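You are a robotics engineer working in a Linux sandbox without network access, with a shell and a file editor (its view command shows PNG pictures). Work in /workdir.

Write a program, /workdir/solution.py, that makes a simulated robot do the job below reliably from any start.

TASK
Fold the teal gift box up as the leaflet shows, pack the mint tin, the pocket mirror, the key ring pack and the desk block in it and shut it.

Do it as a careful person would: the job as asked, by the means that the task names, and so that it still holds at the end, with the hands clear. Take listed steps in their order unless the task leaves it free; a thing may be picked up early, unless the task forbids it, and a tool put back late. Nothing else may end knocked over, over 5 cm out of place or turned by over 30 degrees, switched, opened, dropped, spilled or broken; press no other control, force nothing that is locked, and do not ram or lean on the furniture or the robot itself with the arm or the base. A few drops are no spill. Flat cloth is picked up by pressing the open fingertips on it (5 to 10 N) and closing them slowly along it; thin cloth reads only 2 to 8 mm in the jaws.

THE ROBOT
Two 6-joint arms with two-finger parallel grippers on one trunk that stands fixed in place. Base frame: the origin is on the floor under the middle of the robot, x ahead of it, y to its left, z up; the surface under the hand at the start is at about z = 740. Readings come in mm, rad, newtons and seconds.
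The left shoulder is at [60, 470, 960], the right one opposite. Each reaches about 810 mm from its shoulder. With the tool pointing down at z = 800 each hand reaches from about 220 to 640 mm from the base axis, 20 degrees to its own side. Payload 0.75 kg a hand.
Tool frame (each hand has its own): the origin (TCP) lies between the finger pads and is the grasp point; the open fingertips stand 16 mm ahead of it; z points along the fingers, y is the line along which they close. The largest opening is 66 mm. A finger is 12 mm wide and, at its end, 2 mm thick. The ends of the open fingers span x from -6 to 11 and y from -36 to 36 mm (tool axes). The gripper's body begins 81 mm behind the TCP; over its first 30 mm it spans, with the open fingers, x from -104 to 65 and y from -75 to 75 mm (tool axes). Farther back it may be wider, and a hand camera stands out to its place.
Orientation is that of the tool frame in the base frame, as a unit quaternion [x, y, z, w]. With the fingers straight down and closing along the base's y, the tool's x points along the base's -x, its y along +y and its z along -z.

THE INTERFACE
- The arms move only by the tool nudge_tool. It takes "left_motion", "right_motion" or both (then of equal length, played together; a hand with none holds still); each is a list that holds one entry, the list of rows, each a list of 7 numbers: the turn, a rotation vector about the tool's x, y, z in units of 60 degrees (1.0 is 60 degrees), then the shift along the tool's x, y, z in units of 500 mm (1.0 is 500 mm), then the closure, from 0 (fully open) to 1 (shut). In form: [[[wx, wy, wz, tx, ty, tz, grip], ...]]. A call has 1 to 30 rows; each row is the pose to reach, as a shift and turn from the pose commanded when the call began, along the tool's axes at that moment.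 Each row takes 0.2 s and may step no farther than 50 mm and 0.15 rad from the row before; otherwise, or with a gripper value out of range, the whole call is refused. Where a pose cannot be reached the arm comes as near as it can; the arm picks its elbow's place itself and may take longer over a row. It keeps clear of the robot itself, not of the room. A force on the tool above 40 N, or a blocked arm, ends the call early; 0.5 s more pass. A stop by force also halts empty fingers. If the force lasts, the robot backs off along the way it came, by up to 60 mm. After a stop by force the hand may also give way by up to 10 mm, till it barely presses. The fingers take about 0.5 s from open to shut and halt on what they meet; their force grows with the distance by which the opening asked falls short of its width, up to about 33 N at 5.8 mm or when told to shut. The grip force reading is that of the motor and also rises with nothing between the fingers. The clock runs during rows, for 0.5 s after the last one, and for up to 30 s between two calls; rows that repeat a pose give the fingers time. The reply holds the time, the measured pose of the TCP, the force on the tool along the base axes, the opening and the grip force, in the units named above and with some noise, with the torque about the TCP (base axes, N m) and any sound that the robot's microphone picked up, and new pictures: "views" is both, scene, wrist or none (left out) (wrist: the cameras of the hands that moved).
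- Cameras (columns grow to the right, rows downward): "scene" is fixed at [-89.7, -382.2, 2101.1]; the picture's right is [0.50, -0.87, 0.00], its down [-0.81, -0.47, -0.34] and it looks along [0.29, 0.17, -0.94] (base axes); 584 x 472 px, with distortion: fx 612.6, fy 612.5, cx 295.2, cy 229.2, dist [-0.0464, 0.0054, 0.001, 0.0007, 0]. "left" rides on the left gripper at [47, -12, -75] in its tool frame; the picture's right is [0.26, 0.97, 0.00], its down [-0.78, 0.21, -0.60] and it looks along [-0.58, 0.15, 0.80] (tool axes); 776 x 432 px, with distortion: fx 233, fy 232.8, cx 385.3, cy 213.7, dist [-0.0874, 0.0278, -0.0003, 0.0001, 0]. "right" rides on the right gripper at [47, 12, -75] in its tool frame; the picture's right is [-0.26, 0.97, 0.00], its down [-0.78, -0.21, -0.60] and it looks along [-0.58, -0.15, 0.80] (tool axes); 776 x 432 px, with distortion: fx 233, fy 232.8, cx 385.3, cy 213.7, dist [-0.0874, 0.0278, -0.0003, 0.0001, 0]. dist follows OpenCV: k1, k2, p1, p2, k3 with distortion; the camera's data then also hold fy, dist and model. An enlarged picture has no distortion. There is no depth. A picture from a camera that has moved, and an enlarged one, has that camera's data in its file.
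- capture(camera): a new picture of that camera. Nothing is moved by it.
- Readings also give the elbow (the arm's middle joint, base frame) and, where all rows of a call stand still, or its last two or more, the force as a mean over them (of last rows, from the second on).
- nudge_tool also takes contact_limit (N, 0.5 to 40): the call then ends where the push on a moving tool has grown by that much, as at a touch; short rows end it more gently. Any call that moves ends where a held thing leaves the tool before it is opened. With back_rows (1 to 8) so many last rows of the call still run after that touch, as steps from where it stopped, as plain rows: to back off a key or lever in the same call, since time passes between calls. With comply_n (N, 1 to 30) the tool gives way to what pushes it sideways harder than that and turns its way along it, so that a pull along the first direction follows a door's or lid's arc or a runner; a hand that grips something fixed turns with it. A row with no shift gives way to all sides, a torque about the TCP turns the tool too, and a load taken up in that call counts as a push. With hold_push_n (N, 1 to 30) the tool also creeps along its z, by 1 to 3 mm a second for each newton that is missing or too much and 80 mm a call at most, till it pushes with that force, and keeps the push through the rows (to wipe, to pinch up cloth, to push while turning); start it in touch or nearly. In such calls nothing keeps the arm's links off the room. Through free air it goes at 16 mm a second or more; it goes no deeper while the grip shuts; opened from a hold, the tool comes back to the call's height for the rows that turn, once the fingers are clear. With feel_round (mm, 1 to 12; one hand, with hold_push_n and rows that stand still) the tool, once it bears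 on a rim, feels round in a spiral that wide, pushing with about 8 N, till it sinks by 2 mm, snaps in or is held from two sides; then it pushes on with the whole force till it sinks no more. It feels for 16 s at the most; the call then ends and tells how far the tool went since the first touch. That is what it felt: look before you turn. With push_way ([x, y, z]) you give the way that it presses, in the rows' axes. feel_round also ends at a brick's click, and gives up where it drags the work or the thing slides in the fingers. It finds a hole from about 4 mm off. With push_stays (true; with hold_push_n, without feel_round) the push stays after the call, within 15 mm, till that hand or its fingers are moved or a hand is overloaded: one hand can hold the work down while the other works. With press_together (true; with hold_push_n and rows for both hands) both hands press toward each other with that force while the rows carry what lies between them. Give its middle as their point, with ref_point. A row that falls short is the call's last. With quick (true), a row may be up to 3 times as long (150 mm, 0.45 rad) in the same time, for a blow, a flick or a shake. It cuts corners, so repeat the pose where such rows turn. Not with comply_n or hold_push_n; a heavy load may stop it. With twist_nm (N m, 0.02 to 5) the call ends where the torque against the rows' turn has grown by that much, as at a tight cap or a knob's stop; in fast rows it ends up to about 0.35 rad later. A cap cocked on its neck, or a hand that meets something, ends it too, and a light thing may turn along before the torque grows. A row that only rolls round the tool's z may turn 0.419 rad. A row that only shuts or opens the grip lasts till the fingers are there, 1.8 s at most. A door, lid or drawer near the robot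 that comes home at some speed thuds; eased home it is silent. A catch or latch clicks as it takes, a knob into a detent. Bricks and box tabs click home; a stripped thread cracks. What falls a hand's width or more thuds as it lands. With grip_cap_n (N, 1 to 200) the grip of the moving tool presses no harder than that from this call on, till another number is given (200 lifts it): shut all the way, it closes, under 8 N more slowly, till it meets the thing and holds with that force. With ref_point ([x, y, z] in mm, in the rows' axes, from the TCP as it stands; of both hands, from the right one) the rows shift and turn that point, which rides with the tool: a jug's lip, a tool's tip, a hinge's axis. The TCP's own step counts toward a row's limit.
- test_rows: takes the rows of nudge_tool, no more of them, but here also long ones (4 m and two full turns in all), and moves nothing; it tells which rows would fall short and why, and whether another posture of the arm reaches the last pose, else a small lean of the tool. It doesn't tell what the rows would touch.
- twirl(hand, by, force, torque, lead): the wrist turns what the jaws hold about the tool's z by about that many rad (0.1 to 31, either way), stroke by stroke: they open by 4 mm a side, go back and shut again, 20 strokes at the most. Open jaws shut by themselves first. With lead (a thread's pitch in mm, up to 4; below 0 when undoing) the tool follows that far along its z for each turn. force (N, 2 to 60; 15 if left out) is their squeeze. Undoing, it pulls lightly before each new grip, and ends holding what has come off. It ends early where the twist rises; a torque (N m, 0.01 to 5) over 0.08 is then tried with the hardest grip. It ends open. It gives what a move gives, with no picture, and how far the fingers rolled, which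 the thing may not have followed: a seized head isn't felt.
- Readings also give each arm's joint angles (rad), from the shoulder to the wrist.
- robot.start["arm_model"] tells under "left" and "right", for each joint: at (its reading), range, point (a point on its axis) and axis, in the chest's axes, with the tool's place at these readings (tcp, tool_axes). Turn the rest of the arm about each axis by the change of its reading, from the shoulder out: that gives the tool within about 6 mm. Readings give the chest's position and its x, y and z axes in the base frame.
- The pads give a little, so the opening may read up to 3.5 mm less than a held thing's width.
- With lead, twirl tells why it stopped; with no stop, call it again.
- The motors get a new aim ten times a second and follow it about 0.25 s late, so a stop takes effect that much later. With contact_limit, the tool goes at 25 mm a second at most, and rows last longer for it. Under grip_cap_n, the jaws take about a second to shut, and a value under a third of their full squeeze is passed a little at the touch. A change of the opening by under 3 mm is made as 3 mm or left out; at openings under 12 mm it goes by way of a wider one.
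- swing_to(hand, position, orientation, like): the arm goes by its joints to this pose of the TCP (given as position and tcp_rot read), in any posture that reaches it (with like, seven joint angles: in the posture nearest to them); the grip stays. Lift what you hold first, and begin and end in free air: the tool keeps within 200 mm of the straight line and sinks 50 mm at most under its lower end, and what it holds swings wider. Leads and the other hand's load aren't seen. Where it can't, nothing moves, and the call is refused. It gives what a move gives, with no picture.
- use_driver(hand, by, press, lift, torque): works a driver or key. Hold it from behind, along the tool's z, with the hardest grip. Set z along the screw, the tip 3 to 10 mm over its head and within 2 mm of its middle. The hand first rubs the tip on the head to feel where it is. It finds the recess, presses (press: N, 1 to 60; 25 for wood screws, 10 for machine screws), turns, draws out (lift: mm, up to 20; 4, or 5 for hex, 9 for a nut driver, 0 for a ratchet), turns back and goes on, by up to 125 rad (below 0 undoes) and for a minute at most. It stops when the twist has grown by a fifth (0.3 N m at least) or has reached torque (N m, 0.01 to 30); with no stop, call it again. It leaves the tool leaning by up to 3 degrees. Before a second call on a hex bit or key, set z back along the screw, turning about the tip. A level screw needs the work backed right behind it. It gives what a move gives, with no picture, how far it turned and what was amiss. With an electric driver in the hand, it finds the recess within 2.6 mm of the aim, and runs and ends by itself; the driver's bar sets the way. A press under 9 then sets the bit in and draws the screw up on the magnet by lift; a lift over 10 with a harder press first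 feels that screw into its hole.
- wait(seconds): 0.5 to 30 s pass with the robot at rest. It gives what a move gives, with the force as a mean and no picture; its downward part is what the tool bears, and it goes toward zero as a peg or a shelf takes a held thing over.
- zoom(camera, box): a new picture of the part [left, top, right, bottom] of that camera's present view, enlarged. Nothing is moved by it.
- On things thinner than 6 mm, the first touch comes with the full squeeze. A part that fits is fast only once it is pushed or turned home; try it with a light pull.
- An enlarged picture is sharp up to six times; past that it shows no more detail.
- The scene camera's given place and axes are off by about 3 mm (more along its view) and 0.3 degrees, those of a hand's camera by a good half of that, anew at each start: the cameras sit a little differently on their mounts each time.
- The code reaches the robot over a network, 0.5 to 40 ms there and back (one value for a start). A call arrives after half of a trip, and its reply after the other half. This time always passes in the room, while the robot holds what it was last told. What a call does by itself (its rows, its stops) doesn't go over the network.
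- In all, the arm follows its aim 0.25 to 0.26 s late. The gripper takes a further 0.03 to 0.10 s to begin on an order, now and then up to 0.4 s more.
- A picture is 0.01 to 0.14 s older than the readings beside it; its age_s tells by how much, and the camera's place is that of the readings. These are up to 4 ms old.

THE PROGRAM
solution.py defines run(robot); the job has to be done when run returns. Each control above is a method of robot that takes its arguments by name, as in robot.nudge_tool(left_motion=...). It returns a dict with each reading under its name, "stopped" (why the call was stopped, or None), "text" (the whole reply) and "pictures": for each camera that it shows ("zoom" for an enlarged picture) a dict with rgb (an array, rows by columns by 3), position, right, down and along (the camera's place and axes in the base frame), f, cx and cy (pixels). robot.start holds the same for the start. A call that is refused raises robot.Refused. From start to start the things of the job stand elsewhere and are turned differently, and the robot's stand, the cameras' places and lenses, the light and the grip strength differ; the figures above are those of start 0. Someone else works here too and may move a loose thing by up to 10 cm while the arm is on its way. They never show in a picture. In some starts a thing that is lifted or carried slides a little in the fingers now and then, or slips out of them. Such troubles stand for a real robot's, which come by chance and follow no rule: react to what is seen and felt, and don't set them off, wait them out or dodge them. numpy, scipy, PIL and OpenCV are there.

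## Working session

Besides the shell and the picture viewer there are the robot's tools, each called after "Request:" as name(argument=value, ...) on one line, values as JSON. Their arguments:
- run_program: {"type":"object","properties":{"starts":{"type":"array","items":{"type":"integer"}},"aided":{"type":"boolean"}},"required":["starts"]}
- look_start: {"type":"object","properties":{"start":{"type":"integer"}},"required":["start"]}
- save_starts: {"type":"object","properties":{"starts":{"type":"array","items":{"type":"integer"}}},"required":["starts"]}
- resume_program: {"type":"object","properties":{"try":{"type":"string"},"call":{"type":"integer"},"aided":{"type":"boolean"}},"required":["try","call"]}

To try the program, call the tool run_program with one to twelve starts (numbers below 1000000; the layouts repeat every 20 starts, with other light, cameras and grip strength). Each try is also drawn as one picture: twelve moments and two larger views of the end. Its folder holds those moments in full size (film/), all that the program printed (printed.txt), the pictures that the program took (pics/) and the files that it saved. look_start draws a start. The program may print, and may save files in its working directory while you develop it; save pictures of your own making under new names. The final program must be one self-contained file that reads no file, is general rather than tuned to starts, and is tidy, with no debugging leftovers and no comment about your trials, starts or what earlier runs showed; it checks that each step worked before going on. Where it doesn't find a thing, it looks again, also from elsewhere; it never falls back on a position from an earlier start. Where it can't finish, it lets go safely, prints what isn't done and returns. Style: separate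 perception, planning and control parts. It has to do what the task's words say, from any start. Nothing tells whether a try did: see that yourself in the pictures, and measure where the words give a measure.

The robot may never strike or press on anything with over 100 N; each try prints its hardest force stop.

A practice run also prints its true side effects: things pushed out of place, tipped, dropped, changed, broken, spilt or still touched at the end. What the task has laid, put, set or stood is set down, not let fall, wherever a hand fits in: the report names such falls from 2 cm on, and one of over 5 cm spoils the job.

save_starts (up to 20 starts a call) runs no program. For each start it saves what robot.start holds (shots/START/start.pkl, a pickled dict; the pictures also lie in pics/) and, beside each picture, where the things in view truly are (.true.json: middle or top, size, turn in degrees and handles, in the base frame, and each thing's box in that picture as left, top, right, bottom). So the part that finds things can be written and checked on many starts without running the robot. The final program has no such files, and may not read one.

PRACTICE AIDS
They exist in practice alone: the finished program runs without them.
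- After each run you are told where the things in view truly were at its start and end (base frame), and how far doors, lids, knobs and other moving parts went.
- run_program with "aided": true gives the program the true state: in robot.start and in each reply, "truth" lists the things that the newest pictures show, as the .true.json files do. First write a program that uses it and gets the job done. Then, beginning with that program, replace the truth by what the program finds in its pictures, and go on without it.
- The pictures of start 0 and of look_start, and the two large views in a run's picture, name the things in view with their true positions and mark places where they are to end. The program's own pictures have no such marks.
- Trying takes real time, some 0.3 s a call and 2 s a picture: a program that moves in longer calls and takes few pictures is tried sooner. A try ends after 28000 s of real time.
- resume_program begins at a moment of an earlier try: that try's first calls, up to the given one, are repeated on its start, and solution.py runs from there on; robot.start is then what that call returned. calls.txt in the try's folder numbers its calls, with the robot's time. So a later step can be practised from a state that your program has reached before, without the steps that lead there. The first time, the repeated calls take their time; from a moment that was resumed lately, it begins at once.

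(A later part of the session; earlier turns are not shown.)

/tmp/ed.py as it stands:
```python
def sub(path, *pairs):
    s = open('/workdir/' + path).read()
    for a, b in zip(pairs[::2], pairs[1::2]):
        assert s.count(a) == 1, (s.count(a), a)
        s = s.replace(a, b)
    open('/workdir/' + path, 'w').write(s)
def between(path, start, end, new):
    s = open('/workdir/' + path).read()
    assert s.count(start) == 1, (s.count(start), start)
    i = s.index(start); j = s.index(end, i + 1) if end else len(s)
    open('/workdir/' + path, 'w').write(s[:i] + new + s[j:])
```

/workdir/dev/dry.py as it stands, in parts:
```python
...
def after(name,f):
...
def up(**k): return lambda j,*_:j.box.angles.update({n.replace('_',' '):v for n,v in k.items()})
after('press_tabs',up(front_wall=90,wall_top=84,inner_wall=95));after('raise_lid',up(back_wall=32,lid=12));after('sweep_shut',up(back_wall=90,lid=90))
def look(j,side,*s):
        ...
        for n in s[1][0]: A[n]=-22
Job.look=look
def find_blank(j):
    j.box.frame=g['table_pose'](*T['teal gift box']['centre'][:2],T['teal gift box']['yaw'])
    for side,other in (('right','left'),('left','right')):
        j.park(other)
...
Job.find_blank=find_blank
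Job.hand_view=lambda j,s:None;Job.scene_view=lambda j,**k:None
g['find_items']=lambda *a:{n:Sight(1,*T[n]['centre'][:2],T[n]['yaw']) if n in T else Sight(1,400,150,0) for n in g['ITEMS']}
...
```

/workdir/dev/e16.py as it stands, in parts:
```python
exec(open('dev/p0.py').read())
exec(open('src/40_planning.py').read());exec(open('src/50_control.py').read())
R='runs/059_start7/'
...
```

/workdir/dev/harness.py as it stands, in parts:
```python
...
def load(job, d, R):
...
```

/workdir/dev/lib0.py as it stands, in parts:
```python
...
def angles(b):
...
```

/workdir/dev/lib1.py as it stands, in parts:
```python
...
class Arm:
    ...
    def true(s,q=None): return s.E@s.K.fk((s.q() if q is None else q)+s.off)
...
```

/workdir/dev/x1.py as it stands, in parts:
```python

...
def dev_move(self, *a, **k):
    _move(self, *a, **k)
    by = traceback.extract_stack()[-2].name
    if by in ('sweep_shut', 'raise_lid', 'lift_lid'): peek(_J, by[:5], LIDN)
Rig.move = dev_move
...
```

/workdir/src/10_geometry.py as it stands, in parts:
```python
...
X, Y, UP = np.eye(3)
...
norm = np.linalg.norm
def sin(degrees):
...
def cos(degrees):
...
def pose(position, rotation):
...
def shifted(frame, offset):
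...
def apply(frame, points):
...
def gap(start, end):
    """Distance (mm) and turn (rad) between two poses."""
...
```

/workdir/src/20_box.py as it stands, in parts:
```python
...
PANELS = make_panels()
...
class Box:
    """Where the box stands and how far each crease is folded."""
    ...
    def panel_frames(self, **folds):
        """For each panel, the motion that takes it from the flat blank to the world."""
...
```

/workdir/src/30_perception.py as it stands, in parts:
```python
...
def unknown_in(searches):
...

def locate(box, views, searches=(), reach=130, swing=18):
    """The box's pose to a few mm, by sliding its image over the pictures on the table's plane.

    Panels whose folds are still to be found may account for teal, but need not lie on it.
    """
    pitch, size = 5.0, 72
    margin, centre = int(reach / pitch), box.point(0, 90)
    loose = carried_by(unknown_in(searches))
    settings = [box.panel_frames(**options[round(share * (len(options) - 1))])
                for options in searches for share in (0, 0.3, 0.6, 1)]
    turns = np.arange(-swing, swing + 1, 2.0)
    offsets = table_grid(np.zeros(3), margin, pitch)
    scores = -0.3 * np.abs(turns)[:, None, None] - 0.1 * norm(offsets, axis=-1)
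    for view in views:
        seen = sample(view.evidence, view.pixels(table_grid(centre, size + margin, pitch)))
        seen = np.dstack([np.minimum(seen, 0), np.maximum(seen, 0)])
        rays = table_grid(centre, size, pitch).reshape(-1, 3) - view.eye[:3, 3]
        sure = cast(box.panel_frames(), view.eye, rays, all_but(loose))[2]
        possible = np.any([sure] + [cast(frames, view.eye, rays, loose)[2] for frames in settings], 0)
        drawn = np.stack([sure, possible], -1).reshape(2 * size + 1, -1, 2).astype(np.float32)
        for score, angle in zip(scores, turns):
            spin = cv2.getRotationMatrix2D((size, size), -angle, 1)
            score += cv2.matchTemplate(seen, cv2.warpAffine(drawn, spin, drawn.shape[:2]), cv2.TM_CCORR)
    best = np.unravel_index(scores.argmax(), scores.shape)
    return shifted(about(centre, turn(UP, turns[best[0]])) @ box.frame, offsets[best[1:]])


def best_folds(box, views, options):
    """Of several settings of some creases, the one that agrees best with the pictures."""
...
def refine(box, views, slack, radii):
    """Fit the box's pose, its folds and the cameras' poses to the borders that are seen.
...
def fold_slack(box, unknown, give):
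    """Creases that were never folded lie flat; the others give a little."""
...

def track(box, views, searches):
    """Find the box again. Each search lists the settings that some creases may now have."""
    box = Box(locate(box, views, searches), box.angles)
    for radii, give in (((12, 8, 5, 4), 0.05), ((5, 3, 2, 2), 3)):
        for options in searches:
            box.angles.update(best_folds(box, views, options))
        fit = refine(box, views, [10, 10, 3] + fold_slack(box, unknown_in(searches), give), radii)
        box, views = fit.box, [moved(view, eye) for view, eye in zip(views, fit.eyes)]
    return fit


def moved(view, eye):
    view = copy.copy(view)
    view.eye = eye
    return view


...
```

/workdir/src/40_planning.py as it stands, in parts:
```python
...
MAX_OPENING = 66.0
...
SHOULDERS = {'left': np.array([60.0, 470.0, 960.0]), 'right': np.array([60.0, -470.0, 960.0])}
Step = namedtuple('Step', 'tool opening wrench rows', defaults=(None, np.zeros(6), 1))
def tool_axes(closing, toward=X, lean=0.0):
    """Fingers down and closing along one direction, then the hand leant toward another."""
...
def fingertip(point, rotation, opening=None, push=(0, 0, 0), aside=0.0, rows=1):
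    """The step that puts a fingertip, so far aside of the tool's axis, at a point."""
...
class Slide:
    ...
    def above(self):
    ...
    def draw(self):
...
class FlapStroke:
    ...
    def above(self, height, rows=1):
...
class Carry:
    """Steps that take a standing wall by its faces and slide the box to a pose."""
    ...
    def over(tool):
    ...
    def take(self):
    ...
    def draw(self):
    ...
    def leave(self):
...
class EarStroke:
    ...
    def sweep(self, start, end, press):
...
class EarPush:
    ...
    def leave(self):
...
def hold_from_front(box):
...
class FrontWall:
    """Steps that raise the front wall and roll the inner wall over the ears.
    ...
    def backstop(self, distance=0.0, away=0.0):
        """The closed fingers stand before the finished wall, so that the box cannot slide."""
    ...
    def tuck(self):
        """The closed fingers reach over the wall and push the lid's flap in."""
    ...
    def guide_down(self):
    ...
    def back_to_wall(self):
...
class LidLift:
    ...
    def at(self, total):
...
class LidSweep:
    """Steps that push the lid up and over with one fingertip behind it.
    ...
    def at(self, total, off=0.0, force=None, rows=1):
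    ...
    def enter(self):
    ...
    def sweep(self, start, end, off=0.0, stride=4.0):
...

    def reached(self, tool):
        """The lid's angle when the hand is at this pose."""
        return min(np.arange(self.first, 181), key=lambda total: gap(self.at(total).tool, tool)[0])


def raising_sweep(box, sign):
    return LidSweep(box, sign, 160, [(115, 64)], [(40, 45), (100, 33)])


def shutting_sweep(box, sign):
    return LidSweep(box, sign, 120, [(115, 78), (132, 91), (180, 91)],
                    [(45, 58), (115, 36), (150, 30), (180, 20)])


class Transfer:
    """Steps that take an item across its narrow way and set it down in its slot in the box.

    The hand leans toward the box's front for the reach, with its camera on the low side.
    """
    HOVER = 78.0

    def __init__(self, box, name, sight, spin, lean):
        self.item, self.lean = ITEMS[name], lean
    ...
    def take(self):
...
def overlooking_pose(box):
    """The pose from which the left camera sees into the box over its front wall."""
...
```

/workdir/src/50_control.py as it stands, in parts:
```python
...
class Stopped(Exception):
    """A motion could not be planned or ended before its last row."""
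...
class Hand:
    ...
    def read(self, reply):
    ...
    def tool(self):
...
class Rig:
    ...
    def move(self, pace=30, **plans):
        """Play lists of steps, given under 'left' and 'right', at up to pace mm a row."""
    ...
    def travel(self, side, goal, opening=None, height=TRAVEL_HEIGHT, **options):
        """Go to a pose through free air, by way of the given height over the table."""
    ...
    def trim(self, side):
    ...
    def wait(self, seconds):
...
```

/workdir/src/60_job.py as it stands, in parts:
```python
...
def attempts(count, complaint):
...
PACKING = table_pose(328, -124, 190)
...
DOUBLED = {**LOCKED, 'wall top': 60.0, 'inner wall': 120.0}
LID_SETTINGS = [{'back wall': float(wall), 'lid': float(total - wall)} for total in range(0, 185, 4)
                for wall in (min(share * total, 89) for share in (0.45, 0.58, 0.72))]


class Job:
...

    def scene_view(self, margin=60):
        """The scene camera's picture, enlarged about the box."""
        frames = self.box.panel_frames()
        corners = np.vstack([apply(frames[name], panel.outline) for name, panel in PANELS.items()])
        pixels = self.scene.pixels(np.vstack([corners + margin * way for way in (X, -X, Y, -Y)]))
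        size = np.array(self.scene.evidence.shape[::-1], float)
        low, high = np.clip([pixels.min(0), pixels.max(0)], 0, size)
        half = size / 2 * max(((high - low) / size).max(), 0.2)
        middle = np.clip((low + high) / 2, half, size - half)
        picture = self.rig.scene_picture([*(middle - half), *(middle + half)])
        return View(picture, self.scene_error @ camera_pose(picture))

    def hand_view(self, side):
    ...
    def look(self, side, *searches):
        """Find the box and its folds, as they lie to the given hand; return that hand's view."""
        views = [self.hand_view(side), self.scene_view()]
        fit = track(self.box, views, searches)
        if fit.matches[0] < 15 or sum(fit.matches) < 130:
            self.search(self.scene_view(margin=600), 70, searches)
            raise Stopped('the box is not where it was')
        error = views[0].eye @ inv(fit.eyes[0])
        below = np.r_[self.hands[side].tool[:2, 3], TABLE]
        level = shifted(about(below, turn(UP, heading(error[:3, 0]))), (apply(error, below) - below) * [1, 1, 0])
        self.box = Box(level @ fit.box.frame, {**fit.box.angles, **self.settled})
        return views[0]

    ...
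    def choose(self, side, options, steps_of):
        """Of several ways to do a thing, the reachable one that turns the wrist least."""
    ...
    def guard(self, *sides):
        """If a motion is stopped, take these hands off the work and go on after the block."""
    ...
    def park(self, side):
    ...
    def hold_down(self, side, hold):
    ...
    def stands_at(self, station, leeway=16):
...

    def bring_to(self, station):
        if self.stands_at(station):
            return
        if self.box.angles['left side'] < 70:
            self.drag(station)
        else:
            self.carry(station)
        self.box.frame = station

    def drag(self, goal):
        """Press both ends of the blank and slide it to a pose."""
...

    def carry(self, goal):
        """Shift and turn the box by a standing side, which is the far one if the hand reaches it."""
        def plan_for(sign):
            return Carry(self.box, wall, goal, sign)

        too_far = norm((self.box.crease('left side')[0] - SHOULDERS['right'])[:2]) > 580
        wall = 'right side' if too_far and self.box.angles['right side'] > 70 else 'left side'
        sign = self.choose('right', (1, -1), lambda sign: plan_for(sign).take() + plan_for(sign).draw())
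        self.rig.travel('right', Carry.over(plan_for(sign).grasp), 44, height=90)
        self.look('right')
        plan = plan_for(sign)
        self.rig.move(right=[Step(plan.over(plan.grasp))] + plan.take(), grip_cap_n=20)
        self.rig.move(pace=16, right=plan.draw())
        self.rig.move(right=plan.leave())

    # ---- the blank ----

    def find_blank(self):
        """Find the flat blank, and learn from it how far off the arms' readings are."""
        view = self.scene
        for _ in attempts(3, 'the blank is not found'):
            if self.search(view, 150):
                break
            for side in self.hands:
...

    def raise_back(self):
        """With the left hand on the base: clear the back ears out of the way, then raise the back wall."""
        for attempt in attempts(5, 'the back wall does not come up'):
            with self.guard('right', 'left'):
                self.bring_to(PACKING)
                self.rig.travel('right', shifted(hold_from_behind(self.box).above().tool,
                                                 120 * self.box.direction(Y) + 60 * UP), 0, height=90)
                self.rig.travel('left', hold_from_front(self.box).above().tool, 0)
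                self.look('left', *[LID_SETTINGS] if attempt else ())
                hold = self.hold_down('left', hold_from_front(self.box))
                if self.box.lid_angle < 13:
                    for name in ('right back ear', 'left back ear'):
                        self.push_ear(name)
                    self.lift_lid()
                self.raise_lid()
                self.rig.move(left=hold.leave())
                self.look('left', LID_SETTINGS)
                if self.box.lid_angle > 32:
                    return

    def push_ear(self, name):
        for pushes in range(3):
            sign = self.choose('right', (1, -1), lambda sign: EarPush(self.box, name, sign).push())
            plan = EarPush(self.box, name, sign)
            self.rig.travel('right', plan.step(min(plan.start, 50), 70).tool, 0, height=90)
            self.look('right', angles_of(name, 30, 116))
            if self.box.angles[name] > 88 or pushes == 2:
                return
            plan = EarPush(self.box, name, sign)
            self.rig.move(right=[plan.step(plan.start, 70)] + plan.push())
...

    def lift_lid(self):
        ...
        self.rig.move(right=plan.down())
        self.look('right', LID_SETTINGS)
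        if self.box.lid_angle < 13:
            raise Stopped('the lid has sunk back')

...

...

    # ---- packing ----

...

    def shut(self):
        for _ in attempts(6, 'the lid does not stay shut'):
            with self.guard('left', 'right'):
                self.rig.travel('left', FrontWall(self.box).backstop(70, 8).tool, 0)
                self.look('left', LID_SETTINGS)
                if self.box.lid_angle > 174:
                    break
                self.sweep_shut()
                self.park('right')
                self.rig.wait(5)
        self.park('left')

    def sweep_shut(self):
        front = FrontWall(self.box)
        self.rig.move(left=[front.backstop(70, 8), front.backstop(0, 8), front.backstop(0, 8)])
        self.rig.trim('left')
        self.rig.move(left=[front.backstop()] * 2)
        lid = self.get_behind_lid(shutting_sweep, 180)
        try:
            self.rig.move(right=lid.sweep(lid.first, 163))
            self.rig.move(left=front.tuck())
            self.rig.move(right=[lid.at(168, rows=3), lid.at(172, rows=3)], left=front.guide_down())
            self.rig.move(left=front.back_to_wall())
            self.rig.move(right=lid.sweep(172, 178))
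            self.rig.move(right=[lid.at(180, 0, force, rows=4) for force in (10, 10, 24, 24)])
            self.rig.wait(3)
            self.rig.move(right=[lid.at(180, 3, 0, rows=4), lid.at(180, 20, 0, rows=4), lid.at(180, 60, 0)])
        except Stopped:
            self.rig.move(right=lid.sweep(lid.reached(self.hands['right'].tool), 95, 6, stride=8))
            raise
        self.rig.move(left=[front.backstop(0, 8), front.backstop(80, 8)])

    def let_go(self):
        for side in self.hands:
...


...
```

View /workdir/runs/061_start15/film.png

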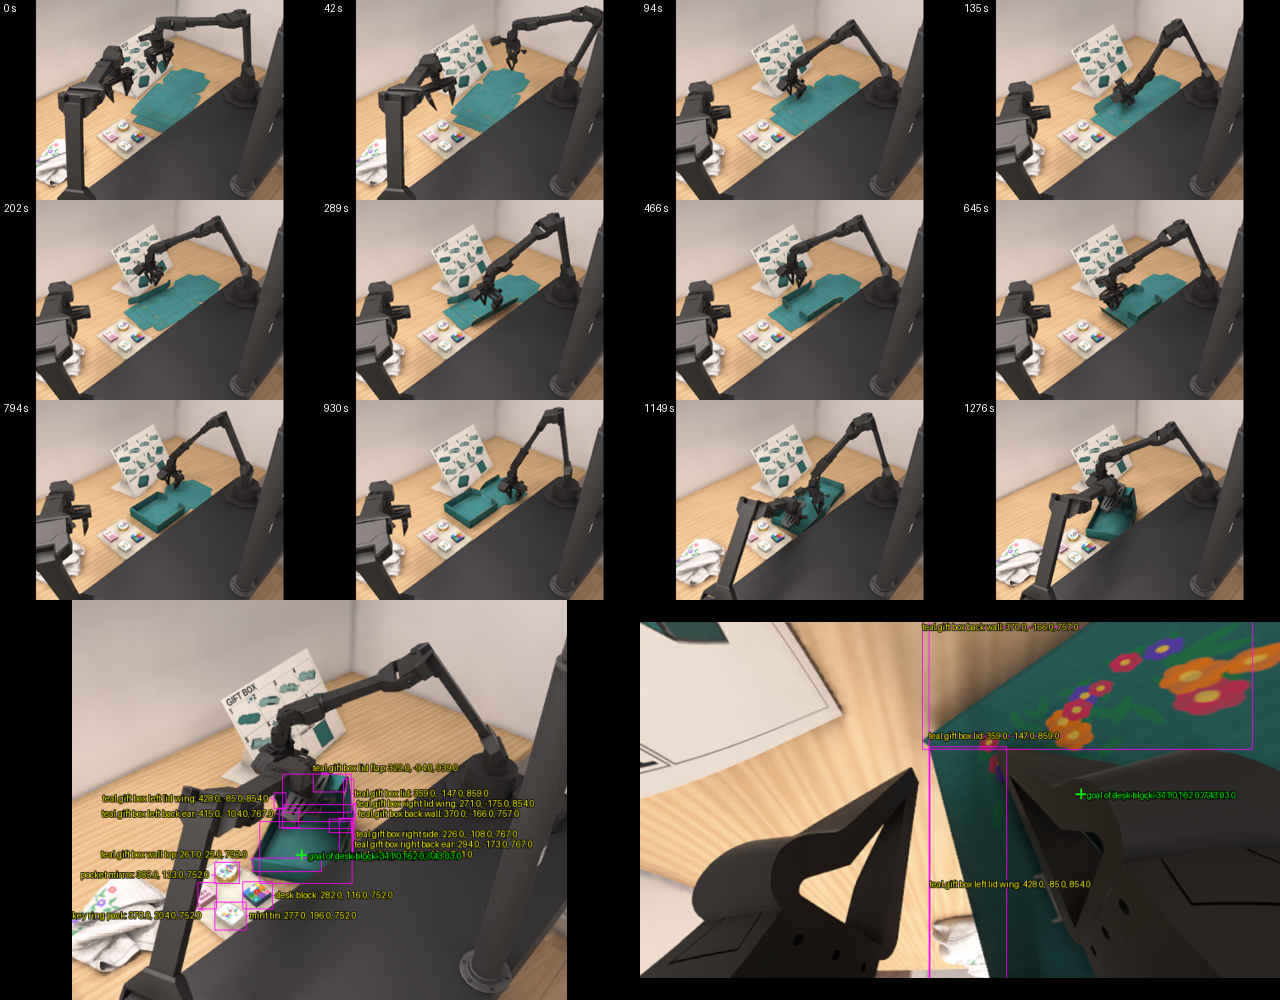

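```bash
cd /workdir && for r in 049 052 053 057; do echo == $r; cut -c1-170 runs/${r}_start10/out.txt | grep -v TEXT | head -22; done
```

```text
== 049
resumed /workdir/runs/048_start10/ck_lift.pkl
box [ 364.8 -141.1] 180.5 fw=90 wt=84 iw=95 bw=4 l=8 lf=99 rs=89 ls=89 rfe=90 lfe=90 rbe=94 lbe=94 rlw=78 llw=78
   hook R [-0.6  1.6 -0.2] [ 2.1  0.  -2.2] 0.0 L [-1.6  2.8  0.8] [-0.7  0.5 23.8] 0.0
      c578 box [ 364.7 -141.1] 180.4 fw=90 wt=84 iw=95 bw=4 l=8 lf=99 rs=89 ls=89 rfe=90 lfe=90 rbe=94 lbe=94 rlw=78 llw=78
   sweep 50 R [-1.5  0.   0.9] [ 2.7 -2.2 -0.7] 0.0 L [-1.6  2.8  0.8] [-1.2  1.9 24.2] 0.0
      c580 box [ 364.7 -141.1] 180.4 fw=90 wt=84 iw=95 bw=22 l=28 lf=99 rs=89 ls=89 rfe=90 lfe=90 rbe=94 lbe=94 rlw=78 llw=78
   sweep 85 R [-0.2  0.2  1.1] [-0.4 -1.5 -3.3] 0.0 L [-1.6  2.8  0.8] [-1.1  0.7 23.7] 0.0
      c582 box [ 364.7 -141.1] 180.4 fw=90 wt=84 iw=95 bw=46 l=36 lf=99 rs=89 ls=89 rfe=90 lfe=90 rbe=94 lbe=94 rlw=78 llw=78
   sweep 115 R [-1.9  0.6 -0.4] [ 0.6 -1.6  1.7] 0.0 L [-1.6  2.8  0.8] [-0.9  0.4 23.7] 0.0
      c584 box [ 364.8 -140.8] 180.5 fw=90 wt=84 iw=95 bw=76 l=35 lf=99 rs=89 ls=89 rfe=90 lfe=90 rbe=94 lbe=94 rlw=78 llw=78
   sweep 125 R [-3.2  2.2 -1.7] [-2.4 -2.9  0.6] 0.0 L [-1.6  2.8  0.8] [-1.   0.6 23.8] 0.0
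      c586 box [ 364.9 -141.1] 180.5 fw=90 wt=84 iw=95 bw=89 l=34 lf=99 rs=89 ls=89 rfe=90 lfe=90 rbe=94 lbe=94 rlw=78 llw=78
   back R [-1.2  1.9 -1.9] [-1.9  1.3  0.8] 0.0 L [-1.6  2.8  0.8] [ 0.4  1.6 25.1] 0.0
      c589 box [ 364.7 -141.1] 180.4 fw=90 wt=84 iw=95 bw=38 l=15 lf=99 rs=89 ls=89 rfe=90 lfe=90 rbe=94 lbe=94 rlw=78 llw=78
box [ 364.6 -141.3] 180.4 fw=90 wt=84 iw=95 bw=38 l=15 lf=99 rs=89 ls=89 rfe=90 lfe=90 rbe=94 lbe=94 rlw=78 llw=78
CKPT pre call 591 t 1126.1 wall 52
box [ 364.6 -141.3] 180.4 fw=90 wt=84 iw=95 bw=38 l=15 lf=99 rs=89 ls=89 rfe=90 lfe=90 rbe=94 lbe=94 rlw=78 llw=78
   sweep 115 R [-3.6  0.8 -2.3] [-0.9 -1.   1.3] 0.0 L [ 0.2  0.6 -1.2] [-2.5  3.3  1.2] 0.0
      c599 box [ 364.8 -140.1] 180.5 fw=90 wt=84 iw=95 bw=83 l=25 lf=99 rs=89 ls=89 rfe=90 lfe=90 rbe=94 lbe=94 rlw=78 llw=78
   sweep 132 R [-2.1 -0.8 -2.9] [-3.5 -4.6  1.6] 0.0 L [ 0.3  0.7 -1.3] [-1.3  4.2  1.5] 0.0
      c601 box [ 365.4 -140.3] 180.8 fw=90 wt=84 iw=95 bw=91 l=40 lf=99 rs=89 ls=89 rfe=90 lfe=90 rbe=94 lbe=94 rlw=78 llw=78
   sweep 145 R [ 7.3 -9.3  6.2] [ -6.9 -15.7  18.5] 0.0 L [ 8.6  6.6 -2.4] [-1.3  8.2  4.5] 0.0
== 052
resumed /workdir/runs/051_start10/ck_lift.pkl
box [ 366.4 -143. ] 180.3 fw=90 wt=84 iw=95 bw=3 l=8 lf=90 rs=89 ls=89 rfe=90 lfe=90 rbe=101 lbe=96 rlw=93 llw=93
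   sweep R [ 1.5 -1.  -1.6] [-2.3 -1.8  0.1] 0.0 L [-2.9  2.9 -1. ] [-1.5  2.4 23.8] 0.0
      c604 box [ 366.5 -142.9] 180.2 fw=90 wt=84 iw=95 bw=73 l=41 lf=90 rs=89 ls=89 rfe=90 lfe=90 rbe=101 lbe=96 rlw=93 llw=93
   back R [ 1.  -0.6 -1.5] [-2.8  1.7  0.5] 0.0 L [-2.9  2.9 -1. ] [-0.9  3.7 23.9] 0.0
      c606 box [ 366.6 -143. ] 180.3 fw=90 wt=84 iw=95 bw=28 l=18 lf=90 rs=89 ls=89 rfe=90 lfe=90 rbe=101 lbe=96 rlw=93 llw=93
box [ 366.7 -143.1] 180.4 fw=90 wt=84 iw=95 bw=28 l=18 lf=90 rs=89 ls=89 rfe=90 lfe=90 rbe=101 lbe=96 rlw=93 llw=93
CKPT pre call 608 t 1200.0 wall 49
   sweep 110 R [ 0.6  0.1 -0.2] [-2.6 -2.   1.2] 0.0 L [-0.4  0.6 -2.3] [-2.4  3.   2. ] 0.0
      c615 box [ 367.1 -141.5] 180.6 fw=90 wt=84 iw=95 bw=75 l=33 lf=90 rs=89 ls=89 rfe=90 lfe=90 rbe=101 lbe=96 rlw=93 llw=93
   sweep 135 R [ 0.5 -2.  -3.1] [-3.  -3.7  1.2] 0.0 L [-0.3  0.4 -2.4] [-2.6  2.7  1.6] 0.0
      c617 box [ 367.2 -141.7] 180.6 fw=90 wt=84 iw=95 bw=91 l=44 lf=90 rs=89 ls=89 rfe=90 lfe=90 rbe=101 lbe=96 rlw=93 llw=93
   sweep 160 R [-0.6 -0.5 -2.2] [-2.1 -2.1  2.6] 0.0 L [-0.3  0.3 -2.4] [-2.4  1.9  1.2] 0.0
      c619 box [ 367.2 -142.1] 180.6 fw=90 wt=84 iw=95 bw=91 l=68 lf=90 rs=89 ls=89 rfe=90 lfe=90 rbe=101 lbe=96 rlw=93 llw=93
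   sweep 167 R [-0.6 -0.9 -2.2] [-2.6 -2.4  1.6] 0.0 L [-0.3  0.2 -2.4] [-1.5  2.9  1. ] 0.0
      c621 box [ 367.  -142.1] 180.6 fw=90 wt=84 iw=95 bw=91 l=75 lf=90 rs=89 ls=89 rfe=90 lfe=90 rbe=101 lbe=96 rlw=93 llw=93
   sweep 175 R [ 3.9 -2.7  7.8] [ -9.2 -11.4  21.5] 0.0 L [ 2.4  2.3 -2.6] [-1.4  4.4  1.2] 0.0
      c623 box [ 371.3 -140.1] 180.8 fw=90 wt=84 iw=95 bw=91 l=76 lf=91 rs=89 ls=89 rfe=90 lfe=90 rbe=102 lbe=96 rlw=93 llw=93
Traceback (most recent call last):
  File "solution.py", line 1221, in run
    f(job)
    ~^^^^^
== 053
resumed /workdir/runs/052_start10/ck_pre.pkl
   sweep 160 R [ 0.9  0.5 -2. ] [-2.9 -1.8  2.1] 0.0 L [ 0.4  0.6 -2.4] [-1.6  2.6  1.6] 0.0
      c615 box [ 367.8 -141.3] 180.8 fw=90 wt=84 iw=95 bw=91 l=66 lf=90 rs=89 ls=89 rfe=90 lfe=90 rbe=101 lbe=96 rlw=93 llw=93
   sweep 166 R [ 0.7  0.3 -1.1] [-1.5 -1.6  2. ] 0.0 L [ 0.4  0.5 -2.4] [-1.5  2.8  0.4] 0.0
      c617 box [ 368.  -141.7] 180.6 fw=90 wt=84 iw=95 bw=91 l=73 lf=90 rs=89 ls=89 rfe=90 lfe=90 rbe=101 lbe=96 rlw=93 llw=93
   sweep 171 R [ 0.8 -1.3  1.8] [-6.6 -4.9 12. ] 0.0 L [ 0.4  0.5 -2.4] [-2.   4.9  1.3] 0.0
      c619 box [ 368.  -141.3] 180.6 fw=90 wt=84 iw=95 bw=91 l=76 lf=90 rs=89 ls=89 rfe=90 lfe=90 rbe=101 lbe=96 rlw=93 llw=93
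   sweep 176 R [  9.6 -10.8   7. ] [ -7.9 -15.8  20.1] 0.0 L [ 7.3  5.3 -2.8] [-0.5  5.2  1.8] 0.0
      c621 box [ 375.9 -136.3] 181.1 fw=90 wt=84 iw=95 bw=91 l=76 lf=92 rs=89 ls=89 rfe=91 lfe=90 rbe=110 lbe=96 rlw=93 llw=93
Traceback (most recent call last):
  File "solution.py", line 1221, in run
    f(job)
    ~^^^^^
  File "solution.py", line 1327, in st_shut
    rig.move(right=[lid.at(180, 0, f, rows=4)] * 2); rep(self, 'press %d' % f)
    ~~~~~~~~^^^^^^^^^^^^^^^^^^^^^^^^^^^^^^^^^^^^^^^
  File "solution.py", line 753, in move
    self.send(rows, **options)
    ~~~~~~~~~^^^^^^^^^^^^^^^^^
  File "solution.py", line 775, in send
    raise Stopped(reply['stopped'] or 'out of reach')
<run_path>.Stopped: stopped in row 5 (right hand): the force on the tool passed its limit at 41 N (the readings are from after the stop); the commanded pose is now the me
== 057
resumed /workdir/runs/056_start10/ck_shut.pkl
1229.1 box [ 363.2 -143. ] 180.5 fw=90 wt=84 iw=95 bw=89 l=93 lf=87 rs=90 ls=90 rfe=90 lfe=90 rbe=98 lbe=93 rlw=90 llw=94 88.6 93.4 86.6
1259.8 box [ 363.2 -143. ] 180.5 fw=90 wt=84 iw=95 bw=89 l=93 lf=87 rs=90 ls=90 rfe=90 lfe=90 rbe=98 lbe=93 rlw=90 llw=94 88.6 93.4 86.6
1290.4 box [ 363.2 -143. ] 180.5 fw=90 wt=84 iw=95 bw=89 l=93 lf=87 rs=90 ls=90 rfe=90 lfe=90 rbe=98 lbe=93 rlw=90 llw=94 88.6 93.4 86.6
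1320.9 box [ 363.2 -143. ] 180.5 fw=90 wt=84 iw=95 bw=89 l=93 lf=87 rs=90 ls=90 rfe=90 lfe=90 rbe=98 lbe=93 rlw=90 llw=94 88.6 93.4 86.6
1351.5 box [ 363.2 -143. ] 180.5 fw=90 wt=84 iw=95 bw=89 l=93 lf=87 rs=90 ls=90 rfe=90 lfe=90 rbe=98 lbe=93 rlw=90 llw=94 88.6 93.4 86.6
box [ 363.2 -143. ] 180.5 fw=90 wt=84 iw=95 bw=89 l=93 lf=87 rs=90 ls=90 rfe=90 lfe=90 rbe=98 lbe=93 rlw=90 llw=94
CKPT clear call 633 t 1382.1 wall 232
end wall 232
```

```bash
cd /workdir && cat dev/e18.py dev/e17.py; ls runs/061_start15/look_*| head -12; python3 dev/e18.py 061_start15:586 061_start15:576 061_start15:542
```

```text
exec(open('dev/p0.py').read())
ims=[]
for a in sys.argv[1:]:
    r,n=a.split(':');d=load_look(f'runs/{r}/look_{int(n):04d}.pkl');fit=track(d['prior'],d['views'],d['searches'])
    print(a,fit.matches,{short(n):(round(fit.box.angles[n]),round(d['prior'].angles[n]),round(d['truth'].angles[n])) for n in FOLDS if abs(fit.box.angles[n]-d['truth'].angles[n])>3})
    ims+=[draw(v,fit.box,e) for v,e in zip(d['views'],fit.eyes)]
    ims[-1]=cv2.resize(ims[-1],None,fx=.9,fy=.9)
o=[np.hstack([a,cv2.resize(b,(535,432),interpolation=cv2.INTER_AREA)]) for a,b in zip(ims[::2],ims[1::2])]
cv2.imwrite('pics/m.png',np.vstack(o)[...,::-1])
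# evaluate track on all stored looks
exec(open('dev/p0.py').read())
from multiprocessing import Pool
cv2.setNumThreads(1)
def xyz(F): return np.r_[F[:2, 3], heading(F[:3, 0]) % 360]
def one(f):
    d=load_look(f);P=sorted(glob.glob(os.path.dirname(f)+'/look_*.pkl'));i=P.index(f)
    if i:
        pt=pickle.load(open(P[i-1],'rb'))['truth'][1];unk=unknown_in(d['searches'])
        for n in FOLDS:
            if n not in unk: d['prior'].angles[n]=pt[n] if abs(pt[n]-d['truth'].angles[n])<8 else d['truth'].angles[n]
    t=time.process_time();fit=track(d['prior'],d['views'],d['searches']);t=time.process_time()-t
    b=locate(d['prior'],d['views'],d['searches'])
    bad={short(n):(round(fit.box.angles[n]),round(d['truth'].angles[n])) for n in d['seen'] if n in FOLDS and abs(fit.box.angles[n]-d['truth'].angles[n])>7 and (n in unknown_in(d['searches']) or abs(fit.box.angles[n]-d['prior'].angles[n])>3.5)}
    return f,xyz(fit.box.frame)-xyz(d['truth'].frame),xyz(b)-xyz(fit.box.frame),fit.matches,bad,t
F=sorted(f for p in sys.argv[1:] for f in glob.glob(p))
with Pool(os.cpu_count()) as P: R=P.map(one,F)
print(len(R),'mean t',np.mean([r[-1] for r in R]))
for run in sorted({os.path.dirname(r[0]) for r in R}):
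    Q=[r for r in R if os.path.dirname(r[0])==run];m=np.median([r[1] for r in Q],0)
    print(run,len(Q),'median',m,'locate max',np.abs([r[2] for r in Q]).max(0),'min matches',min(r[3][0] for r in Q))
    for r in Q:
        if np.abs(r[1]-m).max()>4.5 or r[4] or r[3][0]<32 or np.abs(r[2]).max()>9: print('   ',r[0][-8:-4],r[1]-m,r[3],r[4])
runs/061_start15/look_0535.pkl
runs/061_start15/look_0542.pkl
runs/061_start15/look_0547.pkl
runs/061_start15/look_0554.pkl
runs/061_start15/look_0557.pkl
runs/061_start15/look_0564.pkl
runs/061_start15/look_0567.pkl
runs/061_start15/look_0576.pkl
runs/061_start15/look_0586.pkl
runs/061_start15/look_0591.pkl
runs/061_start15/look_0597.pkl
runs/061_start15/look_0603.pkl
061_start15:586 [13, 163] {'bw': (27, 7, 17), 'l': (26, 13, 35)}
061_start15:576 [74, 266] {}
061_start15:542 [102, 285] {}
```

View /workdir/pics/m.png

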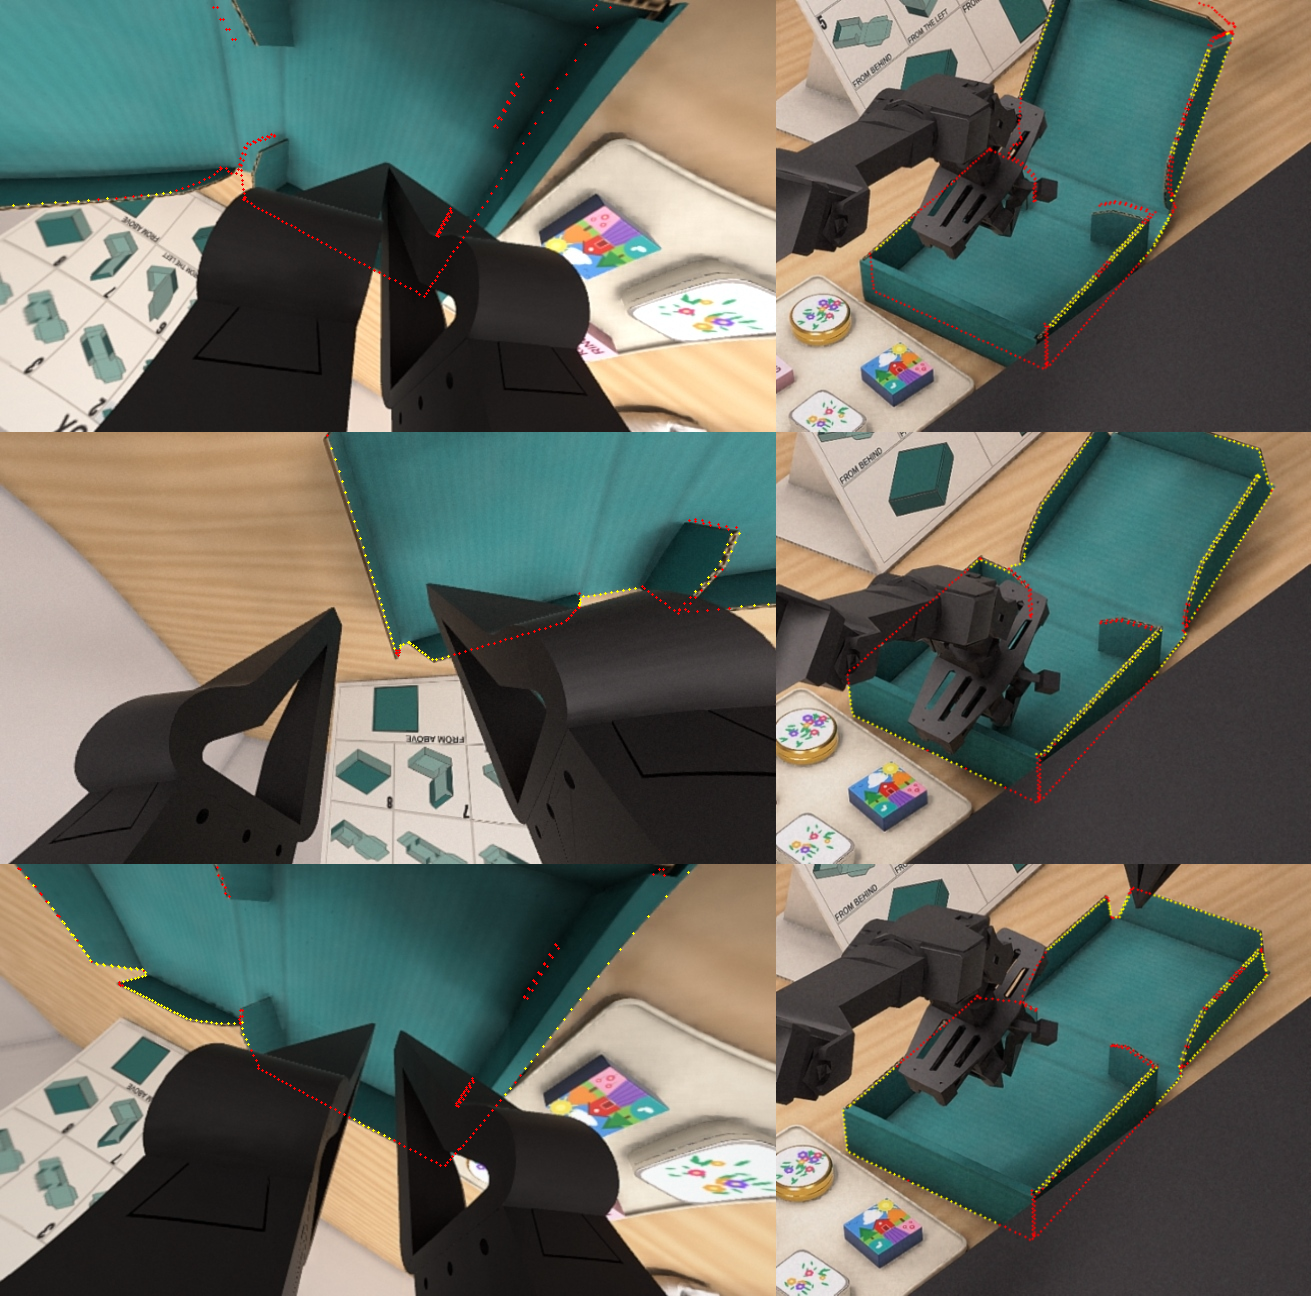

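```bash
cd /workdir && cat > /tmp/e2.py <<'EOF'
exec(open('/workdir/dev/ed.py').read())
sub('src/30_perception.py',
"""    settings = [box.panel_frames(**options[round(share * (len(options) - 1))])
                for options in searches for share in (0, 0.3, 0.6, 1)]
""","""    settings = sample_settings(box, searches)
""",
"""def locate(box""","""def sample_settings(box, searches):
    \"\"\"The panels' frames for some of the settings that are to be searched.\"\"\"
    return [box.panel_frames(**option) for options in searches for option in options[::-13]]


def locate(box""")
between('src/30_perception.py',"def track(box, views, searches):","def moved(",
'''def fit_from(box, views, searches):
    for radii, give in (((12, 8, 5, 4), 0.05), ((5, 3, 2, 2), 3)):
        for options in searches:
            box = Box(box.frame, {**box.angles, **best_folds(box, views, options)})
        fit = refine(box, views, [10, 10, 3] + fold_slack(box, unknown_in(searches), give), radii)
        box, views = fit.box, [moved(view, eye) for view, eye in zip(views, fit.eyes)]
    return fit


def track(box, views, searches):
    """Find the box again. Each search lists the settings that some creases may now have."""
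    found = Box(locate(box, views, searches), box.angles)
    guesses = [found, box] if gap(found.frame, box.frame)[0] > 9 else [found]
    return max((fit_from(guess, views, searches) for guess in guesses), key=lambda fit: sum(fit.matches))


''')
sub('src/40_planning.py',
"""def raising_sweep(box, sign):
    return LidSweep(box, sign, 160, [(115, 64)], [(40, 45), (100, 33)])
""","""def raising_sweep(box, sign):
    return LidSweep(box, sign, 160, [(105, 58)], [(40, 45), (100, 33)])
""",
"LidSweep(box, sign, 120, [(115, 78)","LidSweep(box, sign, 112, [(115, 78)",
"""    def reached(self, tool):
        \"\"\"The lid's angle when the hand is at this pose.\"\"\"
        return min(np.arange(self.first, 181), key=lambda total: gap(self.at(total).tool, tool)[0])

""","",
"""class Transfer:""",'''class BackWallPush:
    """Steps that slide the closed fingers in under the raised lid and push the back wall up.

    The gripper's body lifts the lid out of the way until the fingertip meets the wall.
    """
    LEAN, RADIUS = 50.0, 41.0

    def __init__(self, box, sign):
        self.origin, self.back = box.crease('back wall')
        self.rotation = tool_axes(sign * self.back, self.back, self.LEAN)

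    def step(self, out, up, push=(0, 0, 0), rows=1):
        return fingertip(self.origin + out * self.back + up * UP, self.rotation, 0, push, rows=rows)

    def under(self, angle, force, rows):
        normal = cos(angle) * UP - sin(angle) * self.back
        return self.step(self.RADIUS * cos(angle) + 3 * sin(angle), self.RADIUS * sin(angle) - 3 * cos(angle),
                         force * normal, rows)

    def entry(self, height):
        return self.step(225, height)

    def push(self):
        return [self.entry(15), self.step(120, 14, rows=5), self.step(60, 12, -2 * self.back, rows=6)] + [
            self.under(angle, 0.06 * angle, 3) for angle in (20, 35, 50, 65, 78, 90)]

    def ease_off(self):
        return [self.under(angle, 0, 2) for angle in (75, 55, 35)]


def away_from_lid(box, tool):
    """The step that takes a hand straight back until it is clear of the lid."""
    crease, back = box.crease('back wall')
    return Step(shifted(tool, 8 * UP + max(235 - (tool[:3, 3] - crease) @ back, 0) * back))


class Transfer:''')
P='src/60_job.py'
sub(P,
"""LID_SETTINGS = [{'back wall': float(wall), 'lid': float(total - wall)} for total in range(0, 185, 4)
                for wall in (min(share * total, 89) for share in (0.45, 0.58, 0.72))]
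""","""LID_SETTINGS = [{'back wall': float(wall), 'lid': float(lid)} for wall in range(0, 91, 6)
                for lid in range(0, 97, 6) if 0.2 * wall - 4 < lid < 2.5 * wall + 13]
""",
"""    def scene_view(self, margin=60):
        \"\"\"The scene camera's picture, enlarged about the box.\"\"\"
        frames = self.box.panel_frames()
        corners = np.vstack([apply(frames[name], panel.outline) for name, panel in PANELS.items()])
""","""    def scene_view(self, searches=(), margin=50):
        \"\"\"The scene camera's picture, enlarged about the box.\"\"\"
        corners = np.vstack([apply(frames[name], panel.outline) for name, panel in PANELS.items()
                             for frames in [self.box.panel_frames()] + sample_settings(self.box, searches)])
""",
"views = [self.hand_view(side), self.scene_view()]","views = [self.hand_view(side), self.scene_view(searches)]",
"""    def bring_to(self, station):
        if self.stands_at(station):
            return
        if self.box.angles['left side'] < 70:
            self.drag(station)
        else:
            self.carry(station)
""","""    def bring_to(self, station, leeway=16):
        if self.stands_at(station, leeway):
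            return
        too_far = norm((self.box.crease('left side')[0] - SHOULDERS['right'])[:2]) > 580
        if self.box.angles['left side'] < 70:
            self.drag(station)
        elif self.box.lid_angle > 25:
            self.carry('left', 'front wall', station)
        elif too_far and self.box.angles['right side'] > 70:
            self.carry('right', 'right side', station)
        else:
            self.carry('right', 'left side', station)
""")
between(P,"    def carry(self, goal):","    # ---- the blank ----",
'''    def carry(self, side, wall, goal):
        """Shift and turn the box by a standing wall."""
        def plan_for(sign):
            return Carry(self.box, wall, goal, sign)

        sign = self.choose(side, (1, -1), lambda sign: plan_for(sign).take() + plan_for(sign).draw())
        self.rig.travel(side, Carry.over(plan_for(sign).grasp), 44, height=90)
        self.look(side)
        plan = plan_for(sign)
        self.rig.move(**{side: [Step(plan.over(plan.grasp))] + plan.take()}, grip_cap_n=20)
        self.rig.move(**{side: plan.draw()}, pace=16)
        self.rig.move(**{side: plan.leave()})

''')
between(P,"    def raise_back(self):","    def push_ear(",
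'''    def gauge_lid(self):
        """Read the angles of the back wall and the lid from the scene camera alone."""
        fit = track(self.box, [self.scene_view([LID_SETTINGS])], [LID_SETTINGS])
        self.box.angles.update({name: fit.box.angles[name] for name in LID_SETTINGS[0]})

    def overlook(self, *searches):
        self.rig.travel('left', overlooking_pose(self.box), MAX_OPENING)
        return self.look('left', *searches)

    def raise_back(self):
        """With the left hand on the base: clear the back ears out of the way, then raise the back wall."""
        for attempt in attempts(6, 'the back wall does not come up'):
            with self.guard('right', 'left'):
                self.bring_to(PACKING, 30 if attempt else 16)
                if not attempt:
                    self.rig.travel('right', raising_sweep(self.box, 1).standby(), 0)
                self.overlook(*[LID_SETTINGS] if attempt else ())
                if self.box.angles['back wall'] > 34:
                    return
                hold = hold_from_front(self.box)
                self.rig.travel('left', hold.above().tool, 0)
                self.hold_down('left', hold)
                if self.box.lid_angle < 13:
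                    for name in ('right back ear', 'left back ear'):
                        self.push_ear(name)
                    self.lift_lid()
                if self.box.lid_angle < 36:
                    self.raise_lid()
                self.push_back_wall()
                self.rig.move(left=hold.leave())

''')
between(P,"        self.look('right', LID_SETTINGS)\n        if self.box.lid_angle < 13:","    # ---- packing ----",
'''        self.gauge_lid()
        if self.box.lid_angle < 13:
            raise Stopped('the lid has sunk back')

    @contextlib.contextmanager
    def behind_lid(self):
        """However the work on the lid ends, the right hand then backs away from it."""
        try:
            yield
        finally:
            self.rig.move(right=[away_from_lid(self.box, self.hands['right'].aimed_tool)], pace=22)

    def approach_lid(self, sweep_for, end):
        sign = self.choose('right', (1, -1), lambda sign: sweep_for(self.box, sign).sweep(
            self.box.lid_angle, end, stride=15))
        plan = sweep_for(self.box, sign)
        self.rig.travel('right', plan.entry(plan.first).tool, 0, height=150 + 0.9 * plan.first)
        return plan

    def raise_lid(self):
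        plan = self.approach_lid(raising_sweep, 105)
        with self.behind_lid():
            self.rig.move(right=plan.enter() + plan.sweep(plan.first, 105))
            self.rig.wait(6)
            self.rig.move(right=plan.sweep(105, 48, 3, stride=8) + [plan.at(44, 30)])
        self.gauge_lid()
        if self.box.lid_angle < 33:
            raise Stopped('the lid has sunk back')

    def push_back_wall(self):
        sign = self.choose('right', (1, -1), lambda sign: BackWallPush(self.box, sign).push())
        plan = BackWallPush(self.box, sign)
        self.rig.travel('right', plan.entry(120).tool, 0)
        with self.behind_lid():
            self.rig.move(right=plan.push())
            self.rig.wait(10)
            self.rig.move(right=plan.ease_off())

''')
sub(P,
"""                self.bring_to(PACKING)
                self.rig.travel('left', overlooking_pose(self.box), MAX_OPENING)
                inside = self.look('left')
""","""                self.bring_to(PACKING, 40)
                inside = self.overlook(LID_SETTINGS)
""")
between(P,"    def shut(self):","    def let_go(self):",
'''    def shut(self):
        for _ in attempts(6, 'the lid does not stay shut'):
            with self.guard('left', 'right'):
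                self.bring_to(PACKING, 40)
                self.overlook(LID_SETTINGS)
                if self.box.lid_angle > 174:
                    break
                self.sweep_shut()
                self.rig.wait(5)
        for side in self.hands:
            self.park(side)

    def sweep_shut(self):
        front = FrontWall(self.box)
        self.rig.travel('left', front.backstop(70, 8).tool, 0)
        self.rig.move(left=[front.backstop(0, 8)] * 2)
        self.rig.trim('left')
        self.rig.move(left=[front.backstop()] * 2)
        lid = self.approach_lid(shutting_sweep, 180)
        with self.behind_lid():
            self.rig.move(right=lid.enter() + lid.sweep(lid.first, 140))
            self.rig.move(right=lid.sweep(140, 163))
            self.rig.move(left=front.tuck())
            self.rig.move(right=[lid.at(168, rows=3), lid.at(172, rows=3)], left=front.guide_down())
            self.rig.move(left=front.back_to_wall())
            self.rig.move(right=lid.sweep(172, 178))
            self.rig.move(right=[lid.at(180, 0, force, rows=4) for force in (10, 10, 24, 24)])
            self.rig.wait(3)
            self.rig.move(right=[lid.at(180, 3, 0, rows=4), lid.at(180, 20, 0, rows=4), lid.at(180, 60, 0)])
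        self.rig.move(left=[front.backstop(0, 8), front.backstop(80, 8)])

''')
sub(P,"self.rig.travel('right', raising_sweep(self.box, 1).standby(), 0)","self.park('right')")
sub('dev/x1.py',"'raise_lid', 'lift_lid')","'raise_lid', 'push_back_wall', 'behind_lid')")
sub('dev/dry.py',"after('raise_lid',up(back_wall=32,lid=12))","after('push_back_wall',up(back_wall=47,lid=25))",
"Job.look=look\n","Job.look=look\ndef gauge(j): j.box.angles.update({'back wall':9,'lid':12} if j.box.lid_angle<5 else {'back wall':20,'lid':28})\nJob.gauge_lid=gauge\n",
"Job.scene_view=lambda j,**k:None","Job.scene_view=lambda j,*a,**k:None")
EOF
python3 /tmp/e2.py && dev/b.sh dev/x1.py && for s in 0 15; do python3 dev/dry.py $s 2>&1 | tail -5; done; python3 dev/dry.py runs/060_start15/ck_crease_lid_flaps.pkl | tail -3; python3 - <<'EOF'
import json
for s in range(20):
    T=json.load(open(f'/workdir/shots/{s}/pics/000_scene.true.json'))['things']
    print(s,[(t['name'][:14],t.get('centre',t.get('top'))) for t in T if not any(k in t['name'] for k in ('teal','tray','tin','mirror','key','block'))],end='; ')
EOF
```

```text
0 sim 902 ['\n', 'DONE\n']
15 sim 906 ['\n', 'DONE\n']
runs/060_start15/ck_crease_lid_flaps.pkl sim 260 ['resumed /workdir/runs/060_start15/ck_crease_lid_flaps.pkl\n', 'DONE\n']
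0 []; 1 [('gift box leafl', [620.0, -191.0, 873.0])]; 2 []; 3 [('gift box leafl', [619.0, -211.0, 873.0])]; 4 [('white printed ', [436.0, 515.0, 764.0])]; 5 [('gift box leafl', [666.0, -150.0, 873.0])]; 6 []; 7 []; 8 []; 9 [('gift box leafl', [642.0, -272.0, 873.0])]; 10 [('white printed ', [536.0, 465.0, 764.0])]; 11 []; 12 [('white printed ', [436.0, 366.0, 764.0])]; 13 []; 14 [('white printed ', [486.0, 566.0, 764.0])]; 15 [('white printed ', [436.0, 366.0, 764.0])]; 16 []; 17 []; 18 []; 19 []; 
```

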